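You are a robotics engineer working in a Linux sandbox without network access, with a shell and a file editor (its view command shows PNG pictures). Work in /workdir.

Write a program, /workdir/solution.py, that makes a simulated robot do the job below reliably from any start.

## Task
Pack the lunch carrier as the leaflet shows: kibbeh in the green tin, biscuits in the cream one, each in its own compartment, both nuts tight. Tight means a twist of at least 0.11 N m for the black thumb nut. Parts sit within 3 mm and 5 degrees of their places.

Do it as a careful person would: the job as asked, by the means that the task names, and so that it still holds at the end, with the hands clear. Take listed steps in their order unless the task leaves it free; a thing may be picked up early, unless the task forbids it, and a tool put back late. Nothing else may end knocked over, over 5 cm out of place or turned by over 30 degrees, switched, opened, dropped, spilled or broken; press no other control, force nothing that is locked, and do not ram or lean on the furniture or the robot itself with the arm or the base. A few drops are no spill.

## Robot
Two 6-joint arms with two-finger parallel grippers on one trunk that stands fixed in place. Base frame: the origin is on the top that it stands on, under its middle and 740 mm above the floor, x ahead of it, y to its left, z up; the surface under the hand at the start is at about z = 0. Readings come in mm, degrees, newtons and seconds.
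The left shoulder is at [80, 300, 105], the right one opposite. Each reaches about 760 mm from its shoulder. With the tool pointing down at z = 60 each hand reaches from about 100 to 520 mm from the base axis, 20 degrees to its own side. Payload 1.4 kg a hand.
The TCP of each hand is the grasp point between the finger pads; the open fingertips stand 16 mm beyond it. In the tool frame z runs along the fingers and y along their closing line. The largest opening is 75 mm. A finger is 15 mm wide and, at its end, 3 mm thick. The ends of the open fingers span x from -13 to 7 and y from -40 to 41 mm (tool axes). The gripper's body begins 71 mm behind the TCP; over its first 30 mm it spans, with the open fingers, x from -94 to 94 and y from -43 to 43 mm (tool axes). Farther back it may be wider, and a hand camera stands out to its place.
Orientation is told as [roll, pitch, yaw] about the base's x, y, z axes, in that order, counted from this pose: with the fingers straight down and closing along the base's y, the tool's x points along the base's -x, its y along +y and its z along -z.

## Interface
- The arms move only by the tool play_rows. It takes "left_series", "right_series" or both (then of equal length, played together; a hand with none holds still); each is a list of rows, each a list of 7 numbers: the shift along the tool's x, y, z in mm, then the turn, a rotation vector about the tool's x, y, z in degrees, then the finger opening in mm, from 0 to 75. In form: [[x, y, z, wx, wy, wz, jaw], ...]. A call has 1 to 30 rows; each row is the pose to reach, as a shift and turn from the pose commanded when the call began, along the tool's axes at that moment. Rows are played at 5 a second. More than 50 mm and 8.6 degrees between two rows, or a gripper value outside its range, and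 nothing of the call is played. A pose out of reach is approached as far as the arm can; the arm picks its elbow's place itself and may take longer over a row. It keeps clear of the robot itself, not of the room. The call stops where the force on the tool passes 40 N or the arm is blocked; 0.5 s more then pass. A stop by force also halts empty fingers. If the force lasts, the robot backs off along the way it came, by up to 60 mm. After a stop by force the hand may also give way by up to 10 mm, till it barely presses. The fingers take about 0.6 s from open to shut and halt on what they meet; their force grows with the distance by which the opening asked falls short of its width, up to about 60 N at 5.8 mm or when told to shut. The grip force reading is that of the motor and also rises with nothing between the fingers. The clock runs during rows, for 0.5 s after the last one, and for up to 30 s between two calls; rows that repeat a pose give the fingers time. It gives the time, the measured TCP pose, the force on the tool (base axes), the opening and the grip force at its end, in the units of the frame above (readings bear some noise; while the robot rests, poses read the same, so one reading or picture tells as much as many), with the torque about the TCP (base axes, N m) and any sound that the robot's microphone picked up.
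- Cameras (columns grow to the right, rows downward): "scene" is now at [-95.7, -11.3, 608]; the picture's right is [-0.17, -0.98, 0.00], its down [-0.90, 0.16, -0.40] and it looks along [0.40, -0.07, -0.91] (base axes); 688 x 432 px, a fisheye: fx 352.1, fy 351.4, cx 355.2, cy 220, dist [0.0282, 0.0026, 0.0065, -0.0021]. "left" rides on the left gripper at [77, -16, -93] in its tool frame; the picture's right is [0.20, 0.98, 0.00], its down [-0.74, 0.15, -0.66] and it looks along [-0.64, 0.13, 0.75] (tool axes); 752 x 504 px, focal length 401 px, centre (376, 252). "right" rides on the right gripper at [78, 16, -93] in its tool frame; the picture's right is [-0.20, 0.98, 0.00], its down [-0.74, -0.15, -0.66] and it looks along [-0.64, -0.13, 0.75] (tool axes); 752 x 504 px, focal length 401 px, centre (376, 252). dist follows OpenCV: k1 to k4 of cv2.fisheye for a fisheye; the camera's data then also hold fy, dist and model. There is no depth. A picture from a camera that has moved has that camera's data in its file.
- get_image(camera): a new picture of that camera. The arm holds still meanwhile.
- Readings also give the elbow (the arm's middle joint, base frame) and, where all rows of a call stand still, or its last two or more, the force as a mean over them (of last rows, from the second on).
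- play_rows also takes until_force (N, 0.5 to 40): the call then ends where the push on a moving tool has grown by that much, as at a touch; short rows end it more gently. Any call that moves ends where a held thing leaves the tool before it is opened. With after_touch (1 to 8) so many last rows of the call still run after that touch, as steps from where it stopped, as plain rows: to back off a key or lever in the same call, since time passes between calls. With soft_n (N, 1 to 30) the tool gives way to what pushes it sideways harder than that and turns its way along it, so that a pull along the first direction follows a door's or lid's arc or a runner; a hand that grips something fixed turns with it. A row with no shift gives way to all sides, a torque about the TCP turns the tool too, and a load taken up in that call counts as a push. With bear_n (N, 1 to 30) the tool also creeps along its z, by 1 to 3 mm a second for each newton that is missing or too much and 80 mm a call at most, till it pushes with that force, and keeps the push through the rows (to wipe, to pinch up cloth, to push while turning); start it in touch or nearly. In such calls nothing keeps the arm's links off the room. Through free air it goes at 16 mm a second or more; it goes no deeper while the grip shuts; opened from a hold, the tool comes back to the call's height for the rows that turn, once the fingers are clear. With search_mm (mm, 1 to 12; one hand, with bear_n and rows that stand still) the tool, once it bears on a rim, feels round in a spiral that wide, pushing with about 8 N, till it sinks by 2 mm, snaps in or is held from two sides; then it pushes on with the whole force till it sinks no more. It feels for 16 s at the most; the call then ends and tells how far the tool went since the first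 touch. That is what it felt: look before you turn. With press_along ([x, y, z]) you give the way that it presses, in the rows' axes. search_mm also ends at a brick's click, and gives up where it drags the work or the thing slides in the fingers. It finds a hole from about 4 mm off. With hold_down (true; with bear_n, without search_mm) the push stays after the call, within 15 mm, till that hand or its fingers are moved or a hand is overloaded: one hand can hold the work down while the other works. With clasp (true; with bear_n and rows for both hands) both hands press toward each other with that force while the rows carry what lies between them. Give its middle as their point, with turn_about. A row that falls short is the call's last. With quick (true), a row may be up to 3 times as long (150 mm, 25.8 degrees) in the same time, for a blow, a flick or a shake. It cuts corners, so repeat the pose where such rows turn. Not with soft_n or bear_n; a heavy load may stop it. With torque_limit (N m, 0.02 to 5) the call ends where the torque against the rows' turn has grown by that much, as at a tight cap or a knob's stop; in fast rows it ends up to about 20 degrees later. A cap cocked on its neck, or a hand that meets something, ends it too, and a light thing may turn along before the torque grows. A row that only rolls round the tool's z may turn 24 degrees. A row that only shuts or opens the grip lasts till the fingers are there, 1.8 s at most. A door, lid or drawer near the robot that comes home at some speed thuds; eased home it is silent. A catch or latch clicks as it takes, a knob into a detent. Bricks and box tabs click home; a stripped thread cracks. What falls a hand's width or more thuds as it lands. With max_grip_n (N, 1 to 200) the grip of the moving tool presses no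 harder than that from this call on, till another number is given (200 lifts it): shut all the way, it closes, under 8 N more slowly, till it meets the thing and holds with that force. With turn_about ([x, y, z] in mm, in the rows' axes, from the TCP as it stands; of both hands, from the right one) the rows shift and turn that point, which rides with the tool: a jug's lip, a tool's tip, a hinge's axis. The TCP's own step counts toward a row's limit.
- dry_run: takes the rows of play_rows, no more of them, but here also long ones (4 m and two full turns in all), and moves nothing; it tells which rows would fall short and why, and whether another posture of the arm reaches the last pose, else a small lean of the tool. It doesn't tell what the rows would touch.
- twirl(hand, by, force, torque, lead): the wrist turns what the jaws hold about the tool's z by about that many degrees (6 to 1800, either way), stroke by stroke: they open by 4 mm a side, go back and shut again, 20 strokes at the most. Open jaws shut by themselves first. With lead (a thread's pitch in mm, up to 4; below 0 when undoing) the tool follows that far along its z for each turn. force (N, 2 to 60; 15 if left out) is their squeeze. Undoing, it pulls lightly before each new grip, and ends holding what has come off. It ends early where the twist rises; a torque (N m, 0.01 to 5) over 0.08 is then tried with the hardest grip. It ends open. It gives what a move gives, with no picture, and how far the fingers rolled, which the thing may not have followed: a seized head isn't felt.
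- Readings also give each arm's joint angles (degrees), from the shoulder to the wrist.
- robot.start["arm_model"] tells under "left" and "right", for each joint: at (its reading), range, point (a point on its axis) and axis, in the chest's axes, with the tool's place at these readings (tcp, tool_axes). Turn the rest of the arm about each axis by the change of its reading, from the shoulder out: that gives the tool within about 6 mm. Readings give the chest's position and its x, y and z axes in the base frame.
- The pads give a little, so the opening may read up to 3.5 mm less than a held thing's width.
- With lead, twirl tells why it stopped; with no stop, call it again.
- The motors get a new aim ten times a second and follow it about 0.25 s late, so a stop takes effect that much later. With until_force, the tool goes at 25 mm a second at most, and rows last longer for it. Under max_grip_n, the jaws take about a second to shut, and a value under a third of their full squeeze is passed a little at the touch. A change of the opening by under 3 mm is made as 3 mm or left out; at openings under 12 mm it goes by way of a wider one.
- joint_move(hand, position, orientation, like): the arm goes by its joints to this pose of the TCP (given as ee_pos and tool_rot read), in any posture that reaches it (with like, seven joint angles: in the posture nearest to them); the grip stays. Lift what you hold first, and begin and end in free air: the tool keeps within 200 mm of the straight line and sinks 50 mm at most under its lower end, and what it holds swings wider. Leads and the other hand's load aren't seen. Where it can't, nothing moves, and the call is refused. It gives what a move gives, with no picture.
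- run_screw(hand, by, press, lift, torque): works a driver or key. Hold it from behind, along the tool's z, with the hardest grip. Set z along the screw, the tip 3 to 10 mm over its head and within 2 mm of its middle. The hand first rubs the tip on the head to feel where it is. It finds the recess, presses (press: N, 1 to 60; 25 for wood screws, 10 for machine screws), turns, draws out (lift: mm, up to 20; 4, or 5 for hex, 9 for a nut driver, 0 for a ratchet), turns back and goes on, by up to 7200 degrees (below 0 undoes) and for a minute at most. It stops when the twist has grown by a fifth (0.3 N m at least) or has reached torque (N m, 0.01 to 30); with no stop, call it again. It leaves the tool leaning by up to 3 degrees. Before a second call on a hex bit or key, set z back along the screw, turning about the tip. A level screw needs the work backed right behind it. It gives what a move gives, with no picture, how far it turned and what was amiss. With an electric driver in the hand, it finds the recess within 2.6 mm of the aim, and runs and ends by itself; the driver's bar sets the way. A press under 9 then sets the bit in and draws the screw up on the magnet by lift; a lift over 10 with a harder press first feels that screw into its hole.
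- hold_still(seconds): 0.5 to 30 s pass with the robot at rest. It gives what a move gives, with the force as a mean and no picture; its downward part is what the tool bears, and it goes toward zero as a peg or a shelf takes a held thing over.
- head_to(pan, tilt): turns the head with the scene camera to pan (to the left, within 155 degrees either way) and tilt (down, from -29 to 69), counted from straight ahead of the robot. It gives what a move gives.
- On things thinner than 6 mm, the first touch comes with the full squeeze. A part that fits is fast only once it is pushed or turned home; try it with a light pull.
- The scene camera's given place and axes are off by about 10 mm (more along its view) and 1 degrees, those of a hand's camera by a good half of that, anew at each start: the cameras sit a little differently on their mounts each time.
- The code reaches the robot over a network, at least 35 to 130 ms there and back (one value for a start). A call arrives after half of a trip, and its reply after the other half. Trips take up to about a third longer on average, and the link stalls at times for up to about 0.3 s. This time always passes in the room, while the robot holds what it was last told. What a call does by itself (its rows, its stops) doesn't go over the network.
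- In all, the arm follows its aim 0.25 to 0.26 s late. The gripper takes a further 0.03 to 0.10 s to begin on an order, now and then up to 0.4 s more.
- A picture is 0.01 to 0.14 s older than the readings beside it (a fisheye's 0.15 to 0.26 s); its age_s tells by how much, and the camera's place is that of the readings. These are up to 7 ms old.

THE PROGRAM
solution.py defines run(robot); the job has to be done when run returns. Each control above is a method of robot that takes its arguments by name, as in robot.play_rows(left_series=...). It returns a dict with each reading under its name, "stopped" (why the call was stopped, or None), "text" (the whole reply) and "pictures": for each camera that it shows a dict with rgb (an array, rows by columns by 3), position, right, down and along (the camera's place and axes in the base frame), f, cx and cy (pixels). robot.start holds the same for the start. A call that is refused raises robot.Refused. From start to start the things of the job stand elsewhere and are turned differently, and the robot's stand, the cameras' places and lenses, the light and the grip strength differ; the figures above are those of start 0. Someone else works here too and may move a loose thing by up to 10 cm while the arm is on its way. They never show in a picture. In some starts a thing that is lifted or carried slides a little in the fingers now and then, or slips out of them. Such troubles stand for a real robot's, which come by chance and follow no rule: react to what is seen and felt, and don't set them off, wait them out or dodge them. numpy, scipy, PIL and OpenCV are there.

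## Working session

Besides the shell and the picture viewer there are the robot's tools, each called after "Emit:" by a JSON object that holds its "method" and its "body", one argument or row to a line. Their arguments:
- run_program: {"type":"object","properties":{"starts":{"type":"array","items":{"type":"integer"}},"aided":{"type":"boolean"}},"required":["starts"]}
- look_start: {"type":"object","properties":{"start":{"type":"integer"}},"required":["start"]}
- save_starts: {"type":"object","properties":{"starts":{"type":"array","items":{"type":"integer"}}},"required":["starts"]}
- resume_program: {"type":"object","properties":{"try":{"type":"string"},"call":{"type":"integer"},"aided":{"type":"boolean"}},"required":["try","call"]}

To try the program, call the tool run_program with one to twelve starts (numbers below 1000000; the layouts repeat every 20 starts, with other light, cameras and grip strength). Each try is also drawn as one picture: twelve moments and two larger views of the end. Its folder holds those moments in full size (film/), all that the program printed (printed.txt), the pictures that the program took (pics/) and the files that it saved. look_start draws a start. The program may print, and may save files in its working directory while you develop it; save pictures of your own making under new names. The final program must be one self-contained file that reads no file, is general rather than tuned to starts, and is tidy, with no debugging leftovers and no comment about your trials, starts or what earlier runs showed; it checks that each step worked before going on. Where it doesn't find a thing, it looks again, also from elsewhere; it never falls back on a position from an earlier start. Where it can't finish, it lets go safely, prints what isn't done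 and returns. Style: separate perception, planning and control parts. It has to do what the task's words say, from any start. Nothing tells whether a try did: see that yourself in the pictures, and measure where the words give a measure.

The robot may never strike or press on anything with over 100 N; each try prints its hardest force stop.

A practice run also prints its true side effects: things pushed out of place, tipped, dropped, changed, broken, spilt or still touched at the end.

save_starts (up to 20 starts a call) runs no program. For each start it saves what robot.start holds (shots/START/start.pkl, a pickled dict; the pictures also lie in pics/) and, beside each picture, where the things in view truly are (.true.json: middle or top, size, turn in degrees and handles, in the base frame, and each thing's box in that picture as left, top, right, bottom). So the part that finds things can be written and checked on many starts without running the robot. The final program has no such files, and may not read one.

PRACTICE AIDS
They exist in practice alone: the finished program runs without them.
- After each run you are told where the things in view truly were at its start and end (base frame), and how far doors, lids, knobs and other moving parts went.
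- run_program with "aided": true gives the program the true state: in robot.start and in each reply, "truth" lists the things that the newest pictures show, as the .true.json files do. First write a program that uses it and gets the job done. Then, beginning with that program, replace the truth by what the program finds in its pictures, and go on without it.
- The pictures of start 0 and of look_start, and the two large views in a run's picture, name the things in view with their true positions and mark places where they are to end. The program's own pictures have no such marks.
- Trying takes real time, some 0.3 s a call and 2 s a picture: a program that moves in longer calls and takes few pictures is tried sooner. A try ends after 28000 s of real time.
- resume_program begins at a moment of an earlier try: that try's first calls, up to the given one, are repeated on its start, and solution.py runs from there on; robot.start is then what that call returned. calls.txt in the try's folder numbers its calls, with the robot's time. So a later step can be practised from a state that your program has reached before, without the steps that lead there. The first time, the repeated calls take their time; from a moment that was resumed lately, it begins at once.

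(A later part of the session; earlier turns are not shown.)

```bash
cd /workdir && cat src/c_vision.py src/e_calibration.py
```

```text
# ======================================================================================
# Perception: pictures, and fitting shapes to their edges
# ======================================================================================

class Picture:
    """One camera picture, its pose, and the parts of the robot that stand in its view."""

    DIRECTIONS = 8

    def __init__(self, shot, pose=None, blockers=()):
        self.rgb = np.asarray(shot["rgb"], np.float32)
        self.focus = np.array([shot["f"], shot.get("fy", shot["f"])])
        self.centre = np.array([shot["cx"], shot["cy"]])
        self.distortion = shot["dist"] if shot.get("model") == "fisheye" else None
        if pose is None:
            pose = pose_of(np.array([shot["right"], shot["down"], shot["along"]]).T, shot["position"])
        self.pose = pose
        self.blockers = list(blockers)
        self.size = np.array(self.rgb.shape[1::-1])
        self.tones = cv2.GaussianBlur(np.sqrt(self.rgb * 255), (0, 0), 0.7)

    @property
    def eye(self):
        return self.pose[:3, 3]

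    def project(self, points):
        local = (points - self.eye) @ self.pose[:3, :3]
        if self.distortion is None:
            return self.centre + self.focus * local[..., :2] / np.maximum(local[..., 2:], 1.0)
        angle = np.arctan2(length(local[..., :2]), local[..., 2])
        angle = angle * np.polyval([*self.distortion[::-1], 1.0], angle ** 2)
        return self.centre + self.focus * unit(local[..., :2]) * angle[..., None]

    def contains(self, pixels, border=3):
        return np.all((pixels > border) & (pixels < self.size - 1 - border), axis=-1)

    def shows(self, points, things=()):
        """Which points lie in the picture and are hidden neither by the robot nor by these things."""
        shown = self.contains(self.project(points))
        for shape, pose, grow in ([(shape, pose, 1.0) for shape, pose in self.blockers]
                                  + [(thing.shape, thing.pose, -0.3) for thing in things]):
            back = inverse(pose)
            shown[shown] = ~shape.hides(apply(back, self.eye), apply(back, points[shown]), grow)
        return shown

    def sample(self, image, pixels):
        """An image's values at a two-dimensional array of pixel positions."""
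        return cv2.remap(image, pixels.astype(np.float32), None, cv2.INTER_LINEAR, borderMode=cv2.BORDER_REPLICATE)

    def edge_maps(self):
        """For each direction, how clearly an edge runs across it near each pixel, less the usual."""
        across, down = (cv2.Sobel(self.tones, cv2.CV_32F, *order) / 8 for order in ((1, 0), (0, 1)))
        xx, xy, yy = (cv2.GaussianBlur(product.sum(2), (0, 0), 1.0)
                      for product in (across * across, across * down, down * down))
        maps = []
        for angle in np.arange(self.DIRECTIONS) * np.pi / self.DIRECTIONS:
            cosine, sine = float(np.cos(angle)), float(np.sin(angle))
            energy = np.clip(xx * cosine ** 2 + 2 * xy * cosine * sine + yy * sine ** 2, 0, xx + yy)
            clarity = np.maximum(np.sqrt(energy) - 1.3 * np.sqrt(xx + yy - energy), 0) / (np.sqrt(energy) + 4)
            maps.append(cv2.GaussianBlur(clarity, (0, 0), 1.3) - 0.6 * cv2.blur(clarity, (21, 21)))
        return np.array(maps)

    def nearest_edges(self, pixels, normals, reach):
        """Offset along each normal to the likeliest edge within reach, and that edge's strength."""
        offsets = np.arange(-reach - 2, reach + 3)
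        line = pixels[:, None] + offsets[:, None] * normals[:, None]
        sideways = normals[:, None, ::-1] * [1, -1]
        tones = sum(self.sample(self.tones, line + step * sideways) for step in (-1.2, 0, 1.2)) / 3
        slopes = length(tones[:, 2:] - tones[:, :-2]) / 2
        before, here, after = slopes[:, :-2], slopes[:, 1:-1], slopes[:, 2:]
        strengths = np.where((here > before) & (here >= after), here, 0)
        offsets = offsets[2:-2] + 0.5 * (before - after) / np.minimum(before - 2 * here + after, -1e-6) * (strengths > 0)
        best = np.argmax(strengths / (strengths + 8) * np.exp(-1.2 * (offsets / reach) ** 2), 1)
        return offsets[np.arange(len(best)), best], strengths[np.arange(len(best)), best]


class Outline:
    """The edge points of some things that a picture should show."""

    def __init__(self, picture, things, others=()):
        found = []
        for number, thing in enumerate(things):
            points, stretches, outer = thing.shape.edges_seen_from(apply(inverse(thing.pose), picture.eye))
            found.append((apply(thing.pose, points), stretches @ thing.pose[:3, :3].T, outer,
                          np.full(len(points), number)))
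        points, stretches, outer, owners = (np.concatenate(column) for column in zip(*found))
        shown = picture.shows(points, [*things, *others])
        self.points, self.outer, self.owners = points[shown], outer[shown], owners[shown]
        self.pixels = picture.project(self.points)
        runs = picture.project(self.points + stretches[shown]) - self.pixels
        self.normals = unit(runs)[:, ::-1] * [1, -1]
        self.weights = np.minimum(length(runs) / 8, 1) * np.where(self.outer, 1.0, 0.6)


def lever(arm):
    """How a shift and turn about a point moves something at an offset from that point."""
    matrix = np.eye(6)
    matrix[:3, 3:] = np.radians(np.cross(np.eye(3), arm).T)
    return matrix


def nudged(pose, step):
    """A pose after a shift and a turn about its own origin, both along the base's axes."""
    return pose_of(rotation(step[3:]) @ pose[:3, :3], pose[:3, 3] + step[:3])


def nudge_between(first, second):
    return np.concatenate([second[:3, 3] - first[:3, 3], rotation_vector(second[:3, :3] @ first[:3, :3].T)])


def doubt_of(sizes, axes=np.eye(3)):
    """Covariance of a pose from the standard deviations of its shifts and turns along some axes."""
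    frame = np.kron(np.eye(2), axes)
    return frame @ np.diag(np.square(sizes)) @ frame.T


def search(picture, things, doubt, others=()):
    """Moves a rigid group, within the doubt about its first member, to where the edges fit best."""
    starts = [thing.pose for thing in things]
    origin = starts[0][:3, 3]
    radius = things[0].shape.radius
    distance = length(origin - picture.eye)
    step = 2.5 * distance / picture.focus[0]
    view = np.roll(np.linalg.svd((origin - picture.eye)[None])[2], -1, 0).T
    spread = np.linalg.cholesky(view.T @ doubt[:3, :3] @ view)
    strides = [step, step, step * distance / radius] / np.diag(spread)
    grid = np.array(list(itertools.product(*[np.arange(-(2.7 // s), 2.7 // s + 1) * s for s in strides])))
    grid = grid[length(grid) < 2.8]
    shifts = (grid @ spread.T @ view.T).astype(np.float32)
    turn_step = min(np.degrees(step / radius), 15.0)
    turn_count = min(2.5 * np.sqrt(doubt[5, 5]), 180) // turn_step
    best_score, best_poses = -np.inf, starts
    for angle in np.arange(-turn_count, turn_count + 1) * turn_step:
        for thing, start in zip(things, starts):
            thing.pose = turned_about(start, origin, [0, 0, angle])
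        outline = Outline(picture, things, others)
        if outline.weights.sum() < 3:
            continue
        picks = np.searchsorted(np.cumsum(outline.weights), np.linspace(0.01, 0.99, 120) * outline.weights.sum())
        bins = np.round(np.arctan2(*outline.normals[picks].T[::-1]) * picture.DIRECTIONS / np.pi).astype(int)
        pixels = picture.project(outline.points[picks] + shifts[:, None]).round().astype(int).clip(0, picture.size - 1)
        scores = picture.edge_maps[bins % picture.DIRECTIONS, pixels[..., 1], pixels[..., 0]].mean(1)
        scores -= 0.004 * (length(grid) ** 2 + angle ** 2 / doubt[5, 5])
        if scores.max() > best_score:
            best_score = scores.max()
            best_poses = [shift(*shifts[scores.argmax()]) @ thing.pose for thing in things]
    for thing, pose in zip(things, best_poses):
        thing.pose = pose


@dataclass
class Fit:
    """How well fitted things match a picture, and what the picture tells about their poses."""
    match: np.ndarray
    evidence: np.ndarray
    information: np.ndarray
    doubt: np.ndarray

    @property
    def overall(self):
        return float(self.match @ self.evidence / max(self.evidence.sum(), 1e-6))


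def refine(picture, things, expected, doubt, others=(), reaches=(5, 4, 3, 2, 2)):
    """Adjusts the things' poses to nearby edges, weighed against the expected poses and their doubt."""
    count = len(things)
    stiffness = np.linalg.inv(doubt)
    result = Fit(np.zeros(count), np.zeros(count), np.zeros_like(doubt), doubt)
    for reach in reaches:
        outline = Outline(picture, things, others)
        if len(outline.points) < 8:
            break
        offsets, strengths = picture.nearest_edges(outline.pixels, outline.normals, reach)
        pulls = np.stack([((picture.project(outline.points + 0.1 * axis) - outline.pixels) * outline.normals).sum(1)
                          for axis in np.eye(3)], 1) / 0.1
        arms = outline.points - np.array([thing.pose[:3, 3] for thing in things])[outline.owners]
        slopes = np.zeros((len(pulls), count, 6))
        slopes[np.arange(len(pulls)), outline.owners] = np.hstack([pulls, np.radians(np.cross(arms, pulls))])
        slopes = slopes.reshape(len(pulls), -1)
        strayed = np.concatenate([nudge_between(pose, thing.pose) for pose, thing in zip(expected, things)])
        clear = np.clip(strengths / 2.5 - 0.4, 0, 1)
        step = np.zeros(6 * count)
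        for _ in range(5):
            weights = outline.weights * clear / (1 + ((offsets - slopes @ step) / (0.3 * reach)) ** 2) / 0.6 ** 2
            information = slopes.T @ (slopes * weights[:, None])
            step = np.linalg.solve(information + stiffness, slopes.T @ (weights * offsets) - stiffness @ strayed)
        for thing, part in zip(things, step.reshape(-1, 6)):
            thing.pose = nudged(thing.pose, part)
        agreed = clear * np.exp(-0.5 * ((offsets - slopes @ step) / 0.9) ** 2)
        evidence = np.bincount(outline.owners, outline.weights, count)
        match = np.bincount(outline.owners, outline.weights * agreed, count) / np.maximum(evidence, 1e-6)
        result = Fit(match, evidence, information, np.linalg.inv(information + stiffness))
    return result


def fit(picture, things, doubt, play=None, others=()):
    """Fits a group whose first member has this doubt, and whose others each have some play on it."""
    expected = [thing.pose for thing in things]
    search(picture, things, doubt, others)
    levers = np.vstack([lever(pose[:3, 3] - expected[0][:3, 3]) for pose in expected])
    joint = levers @ doubt @ levers.T
    for number, loose in enumerate(play or (), 1):
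        joint[6 * number:6 * number + 6, 6 * number:6 * number + 6] += loose
    return refine(picture, things, expected, joint, others)


# ======================================================================================
# Perception: finding the robot's own errors
# ======================================================================================

class FingerOutline:
    """The edges of the two fingers, in the axes of the hand camera as it was designed."""

    OUTER = [((5.72, 23.89, -52.58), (5.84, 10.03, -19.77)), ((5.63, 8.32, -16.61), (5.45, 4.27, 5.8)),
             ((4.42, 1.7, 14.77), (4.42, 0.7, 14.77))]
    INNER = [((1.36, 0.1, 13.74), (-5.55, 0.14, 13.77)), ((-14, -0.02, 4.9), (-53.37, 2.56, -38.7))]
    radius = 60.0

    def __init__(self, side, gap):
        rows = []
        for line, end in itertools.product(self.OUTER + (self.INNER if gap > 50 else []), ENDS):
            start, stop = apply(inverse(nominal_camera_mount(side)), (np.array(line) + [0, gap / 2, 0]) * [1, end, 1])
            count = int(np.ceil(length(stop - start) / 2))
            rows += [(start + (index + 0.5) / count * (stop - start), (stop - start) / count) for index in range(count)]
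        self.points, self.stretches = np.array(rows).transpose(1, 0, 2)
        self.middle = self.points.mean(0)

    def edges_seen_from(self, eye):
        return self.points - self.middle, self.stretches, np.ones(len(self.points), bool)

    def hides(self, eye, points, grow):
        return np.zeros(len(points), bool)


@dataclass
class Shot:
    """A hand camera's picture with the readings beside it."""
    data: dict
    reading: np.ndarray
    gap: float


class Calibration:
    """One arm's errors: the zeros of its joints, the place of its stand and the seat of its camera."""

    SIZES = np.array([0.5, 0.5, 0.5, 1.5, 1.5, 3.0, 4.0, 4.0, 4.0])
    MOUNT_DOUBT = doubt_of([4, 4, 8, 0.4, 0.4, 0.4])

    def __init__(self, side):
        self.side = side
        self.kinematics = Kinematics(side)
        self.errors = np.zeros(len(self.SIZES))
        self.mount = nominal_camera_mount(side)

    def pose_at(self, joints):
        """Where the tool truly is when the joints read this."""
        return shift(*self.errors[6:]) @ self.kinematics.forward(joints + self.errors[:6])

    def joints_for(self, pose):
        joints = self.kinematics.solve(shift(*-self.errors[6:]) @ pose)
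        return None if joints is None else joints - self.errors[:6]

    def true_pose(self, reading):
        return self.pose_at(self.kinematics.solve(reading))

    def picture(self, shot):
        tool = self.true_pose(shot.reading)
        data = dict(shot.data, cx=shot.data["cx"] - 0.5, cy=shot.data["cy"] - 0.5)
        return Picture(data, tool @ self.mount, [(finger_shape(round(shot.gap)), tool)])

    def fit_mount(self, shots):
        """Finds the camera's seat from where it sees the fingers."""
        views = []
        for shot in shots:
            picture = self.picture(shot)
            picture.pose, picture.blockers = np.eye(4), []
            outline = FingerOutline(self.side, shot.gap)
            views.append((picture, Thing(types.SimpleNamespace(shape=outline), shift(*outline.middle))))
        guesses = []
        for picture, fingers in views[:5]:
            arm = lever(fingers.shape.middle)
            fit(picture, [fingers], arm @ self.MOUNT_DOUBT @ arm.T)
            guesses.append(untwist(fingers.pose @ shift(*-fingers.shape.middle)))
        error = np.median(guesses, 0)
        for reach in (4, 3, 2):
            stiffness, pull = np.linalg.inv(self.MOUNT_DOUBT), np.zeros(6)
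            for picture, fingers in views:
                fingers.pose = twist(error) @ shift(*fingers.shape.middle)
                arm = lever(fingers.shape.middle)
                doubt = arm @ self.MOUNT_DOUBT @ arm.T
                result = refine(picture, [fingers], [fingers.pose], doubt, reaches=(reach, reach))
                information = arm.T @ result.information @ arm * result.overall ** 2
                stiffness = stiffness + information
                pull += information @ untwist(fingers.pose @ shift(*-fingers.shape.middle))
            error = np.linalg.solve(stiffness, pull)
        self.mount = nominal_camera_mount(self.side) @ inverse(twist(error))


class Adjustment:
    """Finds the joint errors with which all sightings of the large things agree best."""

    WOBBLE = doubt_of([0.5, 0.5, 0.5, 0.25, 0.25, 0.25])

    def __init__(self, calibrations):
        self.calibrations = calibrations
        self.sightings = []
        self.anchors = {}

    def observe(self, calibration, shot, things):
        """Fits the things that a shot shows well and solves anew; tells how many were seen."""
        picture = calibration.picture(shot)
        known = sum(sighting[0] is calibration for sighting in self.sightings)
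        spread, lean = (14, 3) if known < 2 else (7, 1.5)
        before = len(self.sightings)
        for thing in things:
            if length(thing.middle - picture.eye) > 420 or share_in_view(picture, thing) < 0.7:
                continue
            seen = Thing(thing.kind, thing.pose)
            result = fit(picture, [seen], doubt_of([spread, spread, 6, lean + 1, lean + 1, 1 if thing.kind.round else 4]),
                         others=[other for other in things if other is not thing])
            if result.overall > 0.55 and has_its_colour(picture, seen):
                arm = lever(seen.pose[:3, 3] - picture.eye)
                doubt = 4 * result.doubt + arm @ self.WOBBLE @ arm.T + doubt_of([0] * 5 + [90 * thing.kind.round])
                self.sightings.append((calibration, calibration.kinematics.solve(shot.reading), thing,
                                       inverse(picture.pose) @ seen.pose, np.linalg.inv(np.linalg.cholesky(doubt))))
                self.anchors.setdefault(thing, thing.pose)
        if len(self.sightings) > before:
            self.solve()
        return len(self.sightings) - before

    def solve(self):
        things = list(self.anchors)
        split = len(Calibration.SIZES) * len(self.calibrations)
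        sizes = np.concatenate([Calibration.SIZES for _ in self.calibrations]
                               + [(20, 20, 0.2, 0.1, 0.1, 5) if thing.kind is FRAME else (20, 20, 6, 3, 3, 5)
                                  for thing in things])

        def residuals(values):
            for calibration, errors in zip(self.calibrations, values[:split].reshape(len(self.calibrations), -1)):
                calibration.errors = errors
            for thing, step in zip(things, values[split:].reshape(-1, 6)):
                thing.pose = nudged(self.anchors[thing], step)
            return np.concatenate([values / sizes] + [
                scale @ nudge_between(calibration.pose_at(joints) @ calibration.mount @ seen, thing.pose)
                for calibration, joints, thing, seen, scale in self.sightings])

        start = np.concatenate([calibration.errors for calibration in self.calibrations]
                               + [nudge_between(self.anchors[thing], thing.pose) for thing in things])
        residuals(least_squares(residuals, start, loss="soft_l1", f_scale=2.0, x_scale=sizes, max_nfev=15).x)
        for thing in things:
            thing.doubt = doubt_of([1.5, 1.5, 1.5, 0.5, 0.5, 0.5])


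def head_correction(picture, things):
    """How the head camera truly sits, from where it sees things whose places are known."""
    copies = [Thing(thing.kind, thing.pose) for thing in things]
    arm = lever(copies[0].pose[:3, 3] - picture.eye)
    doubt = arm @ doubt_of([7, 7, 12, 0.8, 0.8, 0.8], picture.pose[:3, :3]) @ arm.T
    fit(picture, copies, doubt, [doubt_of([1, 1, 1, 0.3, 0.3, 0.5])] * (len(copies) - 1))
    return inverse(picture.pose) @ things[0].pose @ inverse(copies[0].pose) @ picture.pose
```

```bash
cd /workdir && cat src/d_survey.py; cat dev/core.py dev/dataset.py dev/devlog.py dev/logs.py dev/show.py mkexp.sh
```

```text
# ======================================================================================
# Perception: finding things on the table
# ======================================================================================

def tint_of(colours):
    logs = np.log(colours + 4)
    return np.stack([logs[..., 1], logs[..., 0] - logs[..., 1], logs[..., 1] - logs[..., 2]], -1)


def wood_among(tints):
    """The wood's tint in one picture's light."""
    warm = (tints[:, 1] > 0.08) & (tints[:, 1] < 0.35) & (tints[:, 2] > 0.2)
    return np.median(tints[warm], 0).astype(np.float32) if warm.sum() > 50 else np.float32([4.9, 0.19, 0.36])


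def likeness(kind, colours, wood):
    return np.exp(-0.5 * length((tint_of(colours) - wood - kind.tint) / kind.leeway) ** 2)


def disc(radius):
    cells = np.arange(-int(radius / Overhead.CELL), int(radius / Overhead.CELL) + 1) * Overhead.CELL
    return (np.hypot(*np.meshgrid(cells, cells)) <= radius).astype(np.uint8)


class Overhead:
    """A picture redrawn as a map of the table: rows run along x, columns along y."""

    CELL = 3.0
    PLACES = np.stack(np.meshgrid(np.arange(-130, 640, CELL), np.arange(-690, 690, CELL), indexing="ij"), -1)

    def __init__(self, picture):
        self.picture = picture
        self.seen = self.shown(12)
        self.seen &= length(self.points(0) - picture.eye) < 4.0 * picture.eye[2]
        tints = tint_of(self.colours(0))
        self.wood = wood_among(tints[self.seen])
        self.tints = cv2.blur(tints - self.wood, (2, 2))
        bleached = np.clip(self.tints[..., :1], 0, 0.6) * [0.15, -0.12, -0.12]
        self.wooden = self.seen & np.all(np.abs(self.tints - bleached) < [0.75, 0.14, 0.15], -1)

    def points(self, height):
        return np.dstack([self.PLACES, np.full(self.PLACES.shape[:2], height)])

    def shown(self, height, things=()):
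        return self.picture.shows(self.points(height).reshape(-1, 3), things).reshape(self.PLACES.shape[:2])

    def colours(self, height):
        return self.picture.sample(self.picture.rgb, self.picture.project(self.points(height)))

    def mean_over(self, values, kernel):
        """The mean of the values that are in view, under a kernel around each cell."""
        kernel = kernel.astype(np.float32)
        total, area = (cv2.filter2D((layer * self.seen).astype(np.float32), -1, kernel) for layer in (values, 1.0))
        return total / np.maximum(area, 0.4 * kernel.sum())

    def candidates(self, kind):
        """Places where the kind's colour stands out amid wood, the clearest first."""
        colours = self.colours(kind.patch[0, 2] + 4)
        alike = likeness(kind, colours, self.wood)
        if kind.small:
            ground = cv2.medianBlur(colours.astype(np.uint8), 27).astype(np.float32)
            alike *= 1 - np.exp(-0.5 * length((tint_of(colours) - tint_of(ground)) / [0.15, 0.08, 0.07]) ** 2)
        inner, outer = kind.spot
        ring = disc(outer + 12)
        ring -= np.pad(disc(outer), (len(ring) - len(disc(outer))) // 2)
        scores = self.mean_over(alike, disc(inner)) - self.mean_over(alike, ring)
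        scores *= np.clip(self.mean_over(self.wooden, ring) / 0.55, 0, 1) ** 2 * self.seen
        peaks = (scores > 0.1) & (scores >= cv2.dilate(scores, disc(outer)))
        order = np.argsort(-scores[peaks])
        return list(zip(self.PLACES[peaks][order], scores[peaks][order]))



def has_its_colour(picture, thing):
    points = apply(thing.pose, thing.kind.patch)
    points = points[picture.shows(points)]
    if len(points) == 0:
        return True
    colour = np.median(picture.sample(picture.rgb, picture.project(points)[None])[0], 0)
    return likeness(thing.kind, colour, wood_among(tint_of(picture.rgb[::6, ::6].reshape(-1, 3)))) > 0.002


def share_in_view(picture, thing, others=()):
    return picture.shows(apply(thing.pose, thing.shape.cloud[::4]), others).mean()


def resting(kind, middle, tilt=0.0, yaw=0.0, ground=4.0):
    """A thing of this kind that lies with its middle above a point."""
    thing = Thing(kind, pose_of(about_z(yaw) @ about_y(tilt)))
    thing.pose = shift(middle[0] - thing.middle[0], middle[1] - thing.middle[1], ground - thing.bottom) @ thing.pose
    return thing


def identify(picture, kind, middle, spread, tilts=(0,), ground=(4.0, 4.0), others=()):
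    """The best fit of a kind near a place, among the ways in which it may lie, and its match."""
    found = []
    for tilt in tilts:
        thing = resting(kind, middle, tilt, ground=ground[0])
        yaw = 72.0 if tilt == 90 else 1.0 if kind.round else 36.0
        doubt = doubt_of([spread, spread, ground[1], 2, 2, yaw])
        result = fit(picture, [thing], doubt, others=others)
        thing.doubt = result.doubt
        found.append((result.overall - 0.06 * (tilt > 0) if result.evidence[0] > 3 else 0.0, thing))
    return max(found, key=lambda pair: pair[0])


@dataclass(eq=False)
class Seat:
    """A part's place in the frame's axes, the height at which it begins to go in, and who sits there."""
    kind: Kind
    pose: np.ndarray
    entry: float
    thing: Thing = None


class Carrier:
    """The frame with the parts that have been put on it."""

    PLAY = {KIBBEH: (2, 2, 1, 2, 2, 1), BISCUIT: (2, 2, 1, 2, 2, 1), HANDLE: (0.4, 0.4, 0.5, 4, 0.3, 0.3),
            NUT: (0.3, 0.3, 2, 1, 1, 1), LID: (0.5, 0.5, 0.3, 0.3, 0.3, 1)}
    TIN_PLAY = (0.5, 0.5, 0.2, 0.15, 0.15, 0.4)

    def __init__(self, frame):
        self.frame = frame
        quarters = list(itertools.product((23, -23), (23, -23)))
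        self.seats = [Seat(GREEN_TIN, shift(z=8), 90), *[Seat(KIBBEH, shift(x, y, 12), 48) for x, y in quarters],
                      Seat(CREAM_TIN, shift(z=48), 90), *[Seat(BISCUIT, shift(x, y, 52), 88) for x, y in quarters],
                      Seat(LID, shift(z=82), 88), Seat(HANDLE, shift(z=LID_TOP), POST_TOP),
                      *[Seat(NUT, shift(end * POST_X, 0, THREAD_START), POST_TOP) for end in ENDS]]

    @property
    def things(self):
        return [self.frame] + [seat.thing for seat in self.seats if seat.thing]

    def free_seats(self, kind):
        return [seat for seat in self.seats if seat.kind is kind and not seat.thing]

    def arrange(self):
        for seat in self.seats:
            if seat.thing:
                seat.thing.pose = self.frame.pose @ seat.pose

    def loosen(self, spread=3.0):
        """Forgets the fine measurements, which hold only for the posture in which they were taken."""
        self.frame.pose = upright(self.frame.pose[:3, 3] * [1, 1, 0], yaw_of(self.frame.pose))
        self.frame.doubt = doubt_of([spread, spread, 1.5, 0.5, 0.5, spread / 2])
        self.arrange()

    def measure(self, picture, others=(), unsure=None):
        """Fits the whole stack; the part in the unsure seat may be far from where it belongs."""
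        self.arrange()
        seats = [seat for seat in self.seats if seat.thing]
        play = [doubt_of((3, 3, 3, 2, 2, 1) if seat is unsure else self.PLAY.get(seat.kind, self.TIN_PLAY),
                         self.frame.pose[:3, :3]) for seat in seats]
        result = fit(picture, self.things, self.frame.doubt + STEP_DOUBT, play, others)
        self.frame.doubt = result.doubt[:6, :6]
        return result

    def local(self, pose):
        return inverse(self.frame.pose) @ pose


STEP_DOUBT = doubt_of([0.5, 0.5, 0.5, 0.2, 0.2, 0.2])
TRIP_DOUBT = doubt_of([4, 4, 2, 1.5, 1.5, 1.5])


class Scene:
    """What is known to be on the table."""

    def __init__(self):
        self.loose = []
        self.carrier = None
        self.mistakes = []
        self.overhead = None
        self.clutter = np.zeros((0, 3))

    @property
    def things(self):
        return self.loose + (self.carrier.things if self.carrier else [])

    def loose_ones(self, kind):
        return [thing for thing in self.loose if thing.kind is kind]

    def lacking(self, kind):
        return kind.count - sum(thing.kind is kind for thing in self.things)

    def near(self, place, radius, without=None):
        return [thing for thing in self.things if thing is not without
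                and length(thing.middle[:2] - place[:2]) < radius + thing.shape.radius]

    def taken(self, place, margin):
        """Whether a known thing stands at this place."""
        column = np.array([(*place[:2], z) for z in (8, 14, 20, 30, 50)])
        return any(thing.shape.distance(apply(inverse(thing.pose), column)).min() < margin
                   for thing in self.near(place, margin))

    def discover(self, picture, kinds=KINDS, overhead=None):
        """Adds the things that a picture shows, of the kinds of which some are not accounted for."""
        close = picture.distortion is None
        for kind in kinds:
            if self.lacking(kind) <= 0:
                continue
            overhead = overhead or Overhead(picture)
            found = []
            for place, score in overhead.candidates(kind)[:kind.count + 4]:
                if self.taken(place, 6):
                    continue
                match, thing = identify(picture, kind, place, 4 if close else 5, others=self.near(place, 120))
                errors = sum(other is kind and length(where - thing.middle) < 25 for other, where in self.mistakes)
                if match > 0.45 and has_its_colour(picture, thing) and share_in_view(picture, thing) > 0.6:
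                    found.append((score * match ** 2 * 0.3 ** errors, thing))
            for merit, thing in sorted(found, key=lambda pair: -pair[0]):
                if merit > 0.06 and self.lacking(kind) > 0 and not self.taken(thing.middle, 8):
                    self.add(thing)

    def add(self, thing):
        if thing.kind is FRAME:
            self.carrier = Carrier(thing)
            self.carrier.loosen()
        else:
            self.loose.append(thing)

    def follow(self, picture, thing, slack=TRIP_DOUBT):
        """Measures a loose thing anew; False, and nothing changed, if it is not where it was."""
        before = thing.pose
        result = fit(picture, [thing], thing.doubt + slack, others=self.near(thing.middle, 100, thing))
        if result.overall < 0.42 or not has_its_colour(picture, thing):
            thing.pose = before
            return False
        thing.doubt = result.doubt
        return True

    def examine(self, picture, thing):
        """Measures a loose thing from close by, and finds out how it lies."""
        if len(thing.kind.tilts) == 1:
            return self.follow(picture, thing)
        ground = (thing.bottom, np.sqrt(thing.doubt[2, 2] + 4))
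        match, found = identify(picture, thing.kind, thing.middle, 5, thing.kind.tilts, ground,
                                self.near(thing.middle, 100, thing))
        if match < 0.42 or not has_its_colour(picture, found):
            return False
        thing.pose, thing.doubt = found.pose, found.doubt
        return True

    def update(self, picture, target):
        """Brings the target and its neighbours up to date; False if the target is not there."""
        there = self.examine(picture, target)
        if not there:
            self.mistakes.append((target.kind, target.middle))
            self.loose.remove(target)
        for thing in self.near(target.middle, 70, target):
            if (thing in self.loose and share_in_view(picture, thing, self.near(thing.middle, 100, thing)) > 0.9
                    and not self.follow(picture, thing)):
                self.loose.remove(thing)
        self.discover(picture)
        return there

    def map_clutter(self, overhead):
        """Whatever is neither wood nor a known thing stands in the way; the white leaflet leans back."""
        self.overhead = overhead
        other = (overhead.shown(0, self.things) & overhead.seen & ~overhead.wooden).astype(np.uint8)
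        other = cv2.morphologyEx(cv2.morphologyEx(other, cv2.MORPH_CLOSE, disc(4)), cv2.MORPH_OPEN, disc(24))
        ahead = (overhead.PLACES[..., 0] > 400) & (np.abs(overhead.PLACES[..., 1]) < 480)
        white = other & ahead & (overhead.tints[..., 0] > 0.25) & (overhead.tints[..., 2] < -0.2)
        count, labels, stats, _ = cv2.connectedComponentsWithStats(white.astype(np.uint8))
        heights = 55.0 * other
        if count > 1:
            leaflet = np.maximum.accumulate(labels == 1 + stats[1:, cv2.CC_STAT_AREA].argmax(), axis=0)
            heights = np.where(leaflet, 1.9 * overhead.CELL * np.cumsum(leaflet, axis=0), heights)
        points = np.dstack([overhead.PLACES, heights])[::2, ::4].reshape(-1, 3)
        self.clutter = points[points[:, 2] > 0]

    def obstacles(self, without=None):
        return np.concatenate([self.clutter] + [apply(thing.pose, thing.shape.cloud)
                                                for thing in self.things if thing is not without])

    def free_spots(self, radius):
        """Places with plain wood all round, each with a measure of how uneven it looks there."""
        overhead = self.overhead
        shade = cv2.GaussianBlur(overhead.tints[..., 0] - 3 * overhead.tints[..., 1], (0, 0), 2.0)
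        uneven = cv2.dilate(shade, disc(radius)) - cv2.erode(shade, disc(radius))
        kernel = disc(radius + 6).astype(np.float32)
        free = cv2.filter2D(overhead.wooden.astype(np.float32), -1, kernel / kernel.sum()) > 0.95
        return list(zip(overhead.PLACES[free], uneven[free]))
import glob, sys, os
sys.path.insert(0,'/workdir/dev')
exec(compile(''.join(open(f).read() for f in sorted(glob.glob('/workdir/src/*.py'))),'/tmp/all.py','exec'))
open('/tmp/all.py','w').write(''.join(open(f).read() for f in sorted(glob.glob('/workdir/src/*.py'))))
import pickle, json, time, logs
from PIL import Image
np.set_printoptions(suppress=True, precision=2, linewidth=200)
def overlay(pic, things, others=(), zoom=2, crop=True, pad=25, gamma=0.7, size=None):
    o = Outline(pic, things, others); im = (255*(pic.rgb/255)**gamma).astype(np.uint8)
    lo = np.maximum(o.pixels.min(0)-pad, 0).astype(int) if crop and len(o.pixels) else np.zeros(2, int); hi = np.minimum(o.pixels.max(0)+pad, pic.size).astype(int) if crop and len(o.pixels) else pic.size
    if size: zoom = min(size[0]/(hi-lo)[0], size[1]/(hi-lo)[1])
    im = cv2.resize(im[lo[1]:hi[1], lo[0]:hi[0]], None, fx=zoom, fy=zoom, interpolation=cv2.INTER_CUBIC)
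    for p, out in zip((o.pixels-lo+.5)*zoom-.5, o.outer): cv2.circle(im, tuple((p*16).round().astype(int)), 14, (255,0,255) if out else (0,255,255), -1, cv2.LINE_AA, 4)
    return im[::-1, ::-1] if pic.distortion is None else im
def sheet(ims, cols, labels=None, name='/tmp/a.png'):
    w = max(i.shape[1] for i in ims); h = max(i.shape[0] for i in ims); S = np.zeros((h*((len(ims)+cols-1)//cols), w*cols, 3), np.uint8)
    for k, im in enumerate(ims):
        y, x = (k//cols)*h, (k%cols)*w; S[y:y+im.shape[0], x:x+im.shape[1]] = im
        if labels: cv2.putText(S, str(labels[k]), (x+3, y+13), 0, 0.45, (255,255,0), 1)
    Image.fromarray(S).save(name)
exec(open('/workdir/dev/core.py').read())
def rd(o,s): a=o[s+'_tool_rot']; return pose_of(about_z(a[2])@about_y(a[1])@about_x(a[0])@TOOL_DOWN,o[s+'_ee_pos'])
def blockers(o):
    out=[(MAST,np.eye(4))]
    for s in SIDES:
        k=Kinematics(s); T=rd(o,s); out+=[(arm_shape(k,k.solve(T)),np.eye(4)),(HAND,T),(finger_shape(75),T)]
    return out
TN={'frame':'frame','green tin':'enamel','cream tin':'enamel','lid':'lid','handle':'handle','kibbeh':'kibbeh','biscuit':'biscuit','nut':'nut'}
def truth_of(kind,tr,pic=None):
    ts=[t for t in tr if TN[kind.name] in t['name']]
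    if 'tin' in kind.name:
        ts=sorted(ts,key=lambda t:t['centre'][0])
        if len(ts)==2: ts=[ts[kind.name!='green tin']]
        elif ts: ts=ts if (ts[0]['centre'][0]<330)==(kind.name=='green tin') else []
    return ts
def start_pics(ids):
    for s in ids:
        st=pickle.load(open(f'/workdir/shots/{s}/start.pkl','rb')); yield s,Picture(st['pictures']['scene'],None,blockers(st)),json.load(open(f'/workdir/shots/{s}/pics/000_scene.true.json'))['things']

# ---------------- development only ----------------
import pickle, time, traceback
np.set_printoptions(suppress=True, precision=1, linewidth=200)
class Logged:
    def __init__(s, robot):
        s._r = robot; s.start = robot.start; s.Refused = robot.Refused; s.log = [dict(call='start', kw={}, out=s._strip(robot.start))]; s.truth = robot.start.get('truth')
    def _strip(s, o):
        o = dict(o)
        if o.get('pictures'): o['pictures'] = {k: {a: b for a, b in p.items() if a != 'rgb'} for k, p in o['pictures'].items()}
        return o
    def __getattr__(s, name):
        f = getattr(s._r, name)
        def call(**kw):
            try: o = f(**kw)
            except s._r.Refused as e:
                s.log.append(dict(call=name, kw=kw, refused=str(e))); raise
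            s.log.append(dict(call=name, kw=kw, out=s._strip(o)))
            if o.get('truth'): s.truth = o['truth']
            return o
        return call
    def note(s, **kw): s.log[-1].setdefault('notes', []).append(kw)
    def things(s, name):
        t = s.truth; t = t['things'] if isinstance(t, dict) else t
        return [x for x in t if name in x['name']]
def run(robot):
    r = Logged(robot)
    try: experiment(r)
    except Exception: print(traceback.format_exc()[-1500:])
    finally: pickle.dump(r.log, open('log.pkl', 'wb'))
import glob, pickle, re, numpy as np
from PIL import Image
def rundir(run):
    return sorted(glob.glob(f'/workdir/runs/{run}*'))[0]
def load(run):
    d=rundir(run); L=pickle.load(open(d+'/log.pkl','rb'))
    files=sorted(glob.glob(d+'/pics/*.png'), key=lambda f:int(re.match(r'\d+',f.split('/')[-1])[0]))
    by={k:[f for f in files if f.endswith(k+'.png')] for k in ('left','right','scene')}
    need={k:sum(k in (l.get('out',{}).get('pictures') or {}) for l in L) for k in by}
    for k in by: by[k]=by[k][len(by[k])-need[k]:]
    for l in L:
        for k,p in (l.get('out',{}).get('pictures') or {}).items(): p['file']=by[k].pop(0)
    return L
def rgb(p): return np.array(Image.open(p['file']).convert('RGB'))
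import sys; sys.path.insert(0,'/workdir/dev')
import os; os.path.exists("/tmp/a.png") and os.remove("/tmp/a.png")
import logs, numpy as np, cv2
from PIL import Image
# usage: show.py run cols "call[,x0,y0,x1,y1,zoom[,gamma]]" | "call@scale" ...  (hand pictures upright; call = index in my log)
L=logs.load(sys.argv[1]); cols=int(sys.argv[2]); ims=[]
for a in sys.argv[3:]:
    sc=1
    if '@' in a: a,sc=a.split('@'); sc=float(sc)
    v=a.split(','); k,p=list(L[int(v[0])]['out']['pictures'].items())[0]; im=logs.rgb(p)
    if im.shape[0]==504: im=im[::-1,::-1]
    if len(v)>1:
        x0,y0,x1,y1=map(int,v[1:5]); sc=float(v[5]); im=im[y0:y1,x0:x1]
        if len(v)>6: im=(255*(im/255.)**float(v[6])).astype(np.uint8)
    im=cv2.resize(np.ascontiguousarray(im),None,fx=sc,fy=sc,interpolation=cv2.INTER_CUBIC if sc>=1 else cv2.INTER_AREA)
    cv2.putText(im,v[0]+' '+k,(3,12),0,0.45,(255,0,255),1); ims.append(im)
w=max(i.shape[1] for i in ims); h=max(i.shape[0] for i in ims)
S=np.zeros((h*((len(ims)+cols-1)//cols),w*cols,3),np.uint8)
for k,im in enumerate(ims): S[(k//cols)*h:(k//cols)*h+im.shape[0],(k%cols)*w:(k%cols)*w+im.shape[1]]=im
Image.fromarray(S).save('/tmp/a.png')
#!/bin/bash
# usage: mkexp.sh exp/file.py
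cat src/a_geometry.py dev/exparm.py exp/common.py $1 dev/devlog.py > solution.py; python -c "import ast;ast.parse(open('solution.py').read())"
```

```bash
cd /workdir && cat dev/exparm.py exp/common.py exp/e15.py exp/e16.py exp/e17.py exp/e18.py; cat dev/oldviews.py; ls runs
```

```text
CAL = {0: {'left': [-0.201, -0.29, -0.006, -0.534, -1.598, 4.104, -2.102, 4.423, -2.026], 'right': [0.902, -0.796, 0.19, 0.185, 2.161, -1.781, 1.347, 3.674, -3.358]}}
class XArm:
    def __init__(s, robot, side, cal, jaw=None):
        s.r = robot; s.side = side; s.k = Kinematics(side); s.cal = np.array(cal); s.take(robot.start); s.cmd = s.read.copy(); s.jaw = 75 if jaw is None else jaw
    def true_of(s, T): return shift(*s.cal[6:]) @ s.k.forward(s.k.solve(T) + s.cal[:6])
    def read_of(s, T): return s.k.forward(s.k.solve(shift(*-s.cal[6:]) @ T) - s.cal[:6])
    @property
    def pose(s): return s.true_of(s.read)
    @property
    def aim(s): return s.true_of(s.cmd)
    def take(s, o):
        s.o = o; a = o[s.side+'_tool_rot']; s.read = pose_of(about_z(a[2]) @ about_y(a[1]) @ about_x(a[0]) @ TOOL_DOWN, o[s.side+'_ee_pos'])
    def show(s, tag=''):
        o = s.o; extra = [f'{k}: {v}' for k, v in o.items() if 'reach' in k or 'sound' in k or 'hear' in k]
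        print(len(s.r.log)-1, tag, s.side[0], 'at', s.pose[:3,3], 'lag', s.read[:3,3]-s.cmd[:3,3], rotation_vector(s.read[:3,:3] @ s.cmd[:3,:3].T), 'F', o[s.side+'_force'], 'M', o[s.side+'_moment'], 'gap', o[s.side+'_finger_gap'], o[s.side+'_finger_force'], o['stopped'] or '', *extra)
    def play(s, Ts, jaw=None, tag=None, raw=False, **kw):
        if jaw is not None: s.jaw = jaw
        if not raw: Ts = [s.read_of(T) for T in Ts]
        for i in range(0, len(Ts), 30):
            rows = [[*map(float, untwist(inverse(s.cmd) @ T)), float(s.jaw)] for T in Ts[i:i+30]]
            o = s.r.play_rows(**{s.side+'_series': rows}, **kw); s.take(o); s.cmd = Ts[i:i+30][-1].copy()
            bad = o['stopped'] or any('reach' in k for k in o)
            if bad or (tag is not None and i+30 >= len(Ts)): s.show(tag or '')
            if bad: s.cmd = s.read.copy(); break
        return o
    def grip(s, jaw, n=1, **kw): return s.play([s.cmd]*n, jaw=jaw, raw=True, **kw)
    def line(s, T, step=25, **kw):
        A = s.aim; d, a = gap_between(A, T); n = int(max(1, np.ceil(d/step), np.ceil(a/7)))
        return s.play([blend(A, T, k/n) for k in range(1, n+1)], **kw)
    def joint(s, T, **kw):
        q0 = s.k.solve(s.cmd); q1 = s.k.solve(s.read_of(T)); n = 1
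        assert s.k.margin(q1) > 0, ('unreachable', T[:3,3], q1)
        while True:
            Ts = [s.k.forward(q0+(q1-q0)*k/n) for k in range(n+1)]
            if all(np.all(np.array(gap_between(a, b)) < (40, 8)) for a, b in zip(Ts, Ts[1:])): break
            n += 1
        return s.play(Ts[1:], raw=True, **kw)
    def settle(s, T, n=4, tol=0.3, gain=1.0, tag=None):
        W = s.read_of(T)
        for i in range(n):
            d, a = gap_between(s.read, W)
            if d < tol and a < tol/2: break
            s.play([s.cmd @ twist(gain*untwist(inverse(s.read) @ W))], raw=True)
        if tag: print(len(s.r.log)-1, tag, 'settled', i, 'err', s.read[:3,3]-W[:3,3], rotation_vector(s.read[:3,:3] @ W[:3,:3].T), 'lag', s.read[:3,3]-s.cmd[:3,3])
    def shot(s): s.r.get_image(camera=s.side); print(len(s.r.log)-1, 'picture', s.side)
def tell(r, *names):
    r.get_image(camera='scene')
    print('  truth', [(t['centre'], t['yaw'], t['tilt']) for n in names for t in r.things(n)])
def grasp_pose(place, yaw, pitch=0): return pose_of(tool_turn(yaw, pitch), place)
def top(r, name):
    r.get_image(camera='scene'); return max(r.things(name), key=lambda t: t['centre'][2])
def servo(r, a, name, goal, yaw=None, n=2):
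    for i in range(n):
        t = top(r, name); d = np.array(goal)-t['centre']; P = shift(*d) @ a.pose
        if yaw is not None: P = turned_about(P, np.array(goal, float), [0,0,wrap(yaw-t['yaw'], 180)])
        print('  servo', d, t['yaw'], t['tilt']); a.line(P, step=8); a.settle(P, 2)
def descend(a, dz, tag=None, step=4):
    a.line(shift(z=-dz) @ a.aim, step=step, tag=tag)
def gentle(a, j0=34.5, **kw):
    for j in np.arange(j0, 28, -0.5):
        a.grip(38.5); o = a.grip(j, **kw)
        if o['stopped'] or o[a.side+'_finger_force'] > 1.5: break
    print((float(j), o[a.side+'_finger_gap'], o[a.side+'_finger_force']), end=' ')
def put_tin(r, L, tin, z):
    G = tin @ grasp_pose([0, -20, 21], 90); L.jaw = 20
    L.joint(shift(z=70) @ G); L.line(shift(z=15) @ G); L.settle(shift(z=15) @ G, 2); L.line(G, step=8); L.grip(0)
    L.line(shift(z=60) @ G, step=15); rel = inverse(G) @ tin
    L.joint(grasp_pose([290,250,145], -20)); L.joint(upright([216,31,115], 179) @ inverse(rel))
    servo(r, L, 'enamel', [216,31,116], -1); descend(L, 14, step=2); descend(L, 82-z+1, 'low')
    L.grip(16); L.line(shift(z=125-z) @ L.aim); L.joint(grasp_pose([260, 300, 170], 0, 15))
def creep(a, T, dz, step=2.5, gain=0.7):
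    for k in range(1, int(round(dz/step))+1):
        W0 = a.read_of(shift(z=-(k-1)*step) @ T); W = a.read_of(shift(z=-k*step) @ T)
        e = W0[:3,3]-a.read[:3,3]; e[2] = 0
        a.play([shift(*(gain*e + W[:3,3]-W0[:3,3])) @ a.cmd], raw=True); print(a.read[:3,3]-W[:3,3], end='')
    print()
def nut(r, near, show=True):
    r.get_image(camera='scene'); t = min(r.things('nut'), key=lambda t: length(np.array(t['centre'][:2])-near[:2])); F = r.things('frame')[0]; H = r.things('handle')[0]
    if show: print(' n', *t['centre'], t['yaw'], 'f', *F['centre'][:2], F['yaw'], F['tilt'], 'h', H['centre'][2], H['tilt'])
    return np.array(t['centre'])
def experiment(r):
    R = XArm(r, 'right', CAL[0]['right'], jaw=36)
    R.line(shift(z=18) @ R.aim); R.joint(grasp_pose([150,-30,175], 70, 20)); R.joint(grasp_pose([240,-200,175], 0, 15)); R.jaw = 45
    G = grasp_pose([205,-327,8+19+2], -85, 15); R.joint(shift(z=50) @ G); R.line(shift(z=15) @ G); R.settle(shift(z=15) @ G, 2); R.line(G, step=8); R.grip(0, tag='nut'); R.line(shift(z=60) @ G); R.shot()
    r.get_image(camera='scene'); F = r.things('frame')[0]; p = apply(upright(F['centre'], F['yaw']), [78,0,0]); p[2] = 0
    R.joint(grasp_pose([260,-150,170], 40, 15)); R.joint(grasp_pose(p+[0,0,150], 55, 15))
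    for i in range(2):
        n = nut(r, p); P = shift(*(p+[0,0,131]-n)) @ R.pose; R.line(P); R.settle(P, 2)
    R.shot(); off = R.pose[:3,3]-nut(r, p); print(off)
    creep(R, grasp_pose(p+[0,0,131]+off, 55, 15), 17.5); n = nut(r, p); home = n.copy(); assert n[2] < 116
    for k in range(30):
        at = lambda yaw, c: grasp_pose(c+off, yaw, 15)
        R.grip(36); R.play([at(y, n) for y in np.arange(-23 if k else 55, 98, 20)]+[at(97, n)], quick=True); R.grip(22)
        o = R.play([at(y, n+(97-y)/120*(np.r_[home[:2]-n[:2], -.33])) for y in np.arange(89, -24, -8)], torque_limit=0.1)
        print(k, o['right_force'], o['right_moment'][2], o['time_s'], end=' '); n = nut(r, n)
        if o['stopped'] or n[2] < 107.5: break
    R.shot()
def nut(r, near, show=True):
    r.get_image(camera='scene'); t = min(r.things('nut'), key=lambda t: length(np.array(t['centre'][:2])-near[:2])); F = r.things('frame')[0]; H = r.things('handle')[0]
    if show: print(' n', t['yaw'], 'f', F['yaw'], H['tilt'])
    return np.array(t['centre'])
def experiment(r):
    R = XArm(r, 'right', CAL[0]['right'], jaw=22); c = R.pose[:3,3].copy(); n0 = nut(r, c); off = c-n0; n = n0; last = -23
    for k in range(3):
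        at = lambda yaw: grasp_pose(n+off, yaw, 15)
        R.grip(36); R.play([at(y) for y in np.arange(last, 98, 20)]+[at(97)], quick=True); R.grip(0); f0 = r.things('frame')[0]['yaw']
        for y in np.arange(89, -24, -8):
            o = R.play([at(y)]*3); last = y
            print(k, y, round(wrap(yaw_of(R.pose)-yaw_of(R.aim)),1), o['right_force'], o['right_moment'][2], o.get('heard', ''), end=' '); m = nut(r, n)
            if abs(r.things('frame')[0]['yaw']-f0) > 8: R.grip(36); nut(r, n); return
        n = m
def both(r, L, R, ql, qr):
    seq = {}
    n = 1
    while True:
        ok = True
        for a, q in ((L, ql), (R, qr)):
            q0 = a.k.solve(a.cmd); seq[a] = [a.k.forward(q0+(np.array(q, float)-q0)*k/n) for k in range(n+1)]
            ok &= all(np.all(np.array(gap_between(x, y)) < (40, 8)) for x, y in zip(seq[a], seq[a][1:]))
        if ok: break
        n += 1
    o = r.play_rows(**{a.side+'_series': [[*map(float, untwist(inverse(a.cmd) @ T)), 75.] for T in seq[a][1:]] for a in (L, R)})
    for a in (L, R): a.cmd = seq[a][-1]; a.take(o)
    if o['stopped'] or any('reach' in k for k in o): print(o['text'][-600:])
def experiment(r):
    L = XArm(r, 'left', np.zeros(9)); R = XArm(r, 'right', np.zeros(9))
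    P = lambda a: [a, -20, 95, 85, 90, 0]
    both(r, L, R, P(L.k.solve(L.cmd)[0]), P(R.k.solve(R.cmd)[0]))
    both(r, L, R, P(-70), P(-70))
    r.head_to(pan=0, tilt=64); r.get_image(camera='scene'); r.get_image(camera='left'); r.get_image(camera='right')
    both(r, L, R, P(25), P(25)); r.get_image(camera='scene'); r.get_image(camera='left'); r.get_image(camera='right')
def both(r, L, R, ql, qr):
    seq = {}
    n = 1
    while True:
        ok = True
        for a, q in ((L, ql), (R, qr)):
            q0 = a.k.solve(a.cmd); seq[a] = [a.k.forward(q0+(np.array(q, float)-q0)*k/n) for k in range(n+1)]
            ok &= all(np.all(np.array(gap_between(x, y)) < (40, 8)) for x, y in zip(seq[a], seq[a][1:]))
        if ok: break
        n += 1
    o = r.play_rows(**{a.side+'_series': [[*map(float, untwist(inverse(a.cmd) @ T)), 75.] for T in seq[a][1:]] for a in (L, R)})
    for a in (L, R): a.cmd = seq[a][-1]; a.take(o)
    if o['stopped'] or any('reach' in k for k in o): print(o['text'][-600:])
def experiment(r):
    L = XArm(r, 'left', np.zeros(9)); R = XArm(r, 'right', np.zeros(9))
    P = lambda a: [a, -30, 75, 80, 90, 0]
    both(r, L, R, P(L.k.solve(L.cmd)[0]), P(R.k.solve(R.cmd)[0]))
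    r.head_to(pan=0, tilt=64); r.get_image(camera='scene')
    both(r, L, R, P(-30), P(-30)); r.get_image(camera='scene')
    both(r, L, R, P(-30), [40, 5, 100, 70, 90, 0])
    rng = np.random.default_rng(1); data = []; k = 0
    while len(data) < 700:
        az = rng.uniform(-60, 100); rad = rng.uniform(70, 260) if len(data) < 450 else rng.uniform(200, 560)
        p = R.k.base*[1,1,0] + [rad*np.cos(np.radians(az)), rad*np.sin(np.radians(az)), rng.uniform(15, 160)]
        if len(data) >= 450 and length(p[:2]) > 190 and p[1] < 100: continue
        T = pose_of(tool_turn(az+rng.uniform(-120, 120), rng.uniform(-35, 35), rng.uniform(-10, 10)), p); q = R.k.solve(T)
        if R.k.margin(q) < 0: continue
        o = r.dry_run(right_series=[[*map(float, untwist(inverse(R.cmd) @ T)), 40.]]); data.append((T, q, o['text']))
        if len(data) < 4 or ('body' in o['text'] and k < 2): print(o['text'][:500]); k += 'body' in o['text']
    pickle.dump(data, open('dry.pkl', 'wb'))
exec(open('/workdir/dev/core.py').read())
EF,XF=pickle.load(open('/workdir/dev/finger3.pkl','rb')); CAL=pickle.load(open('/workdir/dev/cal0.pkl','rb'))
class Th:
    def __init__(s,shape,pose): s.shape=shape; s.pose=pose
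NAMES=dict(frame=('frame',56),tin=('enamel',20),lid=('lid',14),handle=('handle',27),nut=('nut',9.5),kibbeh=('kibbeh',13),biscuit=('biscuit',13))
def views(kind, maxd=260):
    for run,s in (('004',0),('005',3),('005',8),('005',10),('005',19)):
        L=pickle.load(open(f'/workdir/runs/{run}_start{s}/log.pkl','rb')); tr=json.load(open(f'/workdir/shots/{s}/pics/000_scene.true.json'))['things']
        for l in L:
            if l['tag'] in ('scene','finger'): continue
            M=nominal_camera_mount(l['side'])@twist(XF[2*s+(l['side']=='right')]); k=Kinematics(l['side']); c=np.array(CAL[s][l['side']][0] if isinstance(CAL[s][l['side']],tuple) else CAL[s][l['side']]['x'] if isinstance(CAL[s][l['side']],dict) else CAL[s][l['side']])
            T=shift(*c[6:9])@k.forward(k.solve(l['T'])+c[:6]); pic=None
            for t in tr:
                n,h=NAMES[kind]
                if n not in t['name'] or t['tilt']>2: continue
                pic=pic or Picture(dict(l['pic'],cx=375.5,cy=251.5),T@M,[(finger_shape(round(l['gap'])),T)]); p=np.array([t['centre']])
                if length(p[0]-pic.eye)<maxd and pic.contains(pic.project(p),70)[0] and (h>13 or pic.shows(p+box((-20,20),(-20,20),(-13,13))).all()): yield pic, upright(p[0]-[0,0,h],t['yaw'])
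002_start1
003_start0
004_start0
005_start10
005_start19
005_start3
005_start8
006_start0
007_start0
008_start0
009_start0
010_start0
011_start0
012_start0
013_start0
014_start0
015_start0
016_start0
017_start0
018_start0
019_start0
020_start0
021_start0
022_start0
023_start0
026_start1
026_start10
026_start11
026_start19
026_start3
026_start7
027_start7
```

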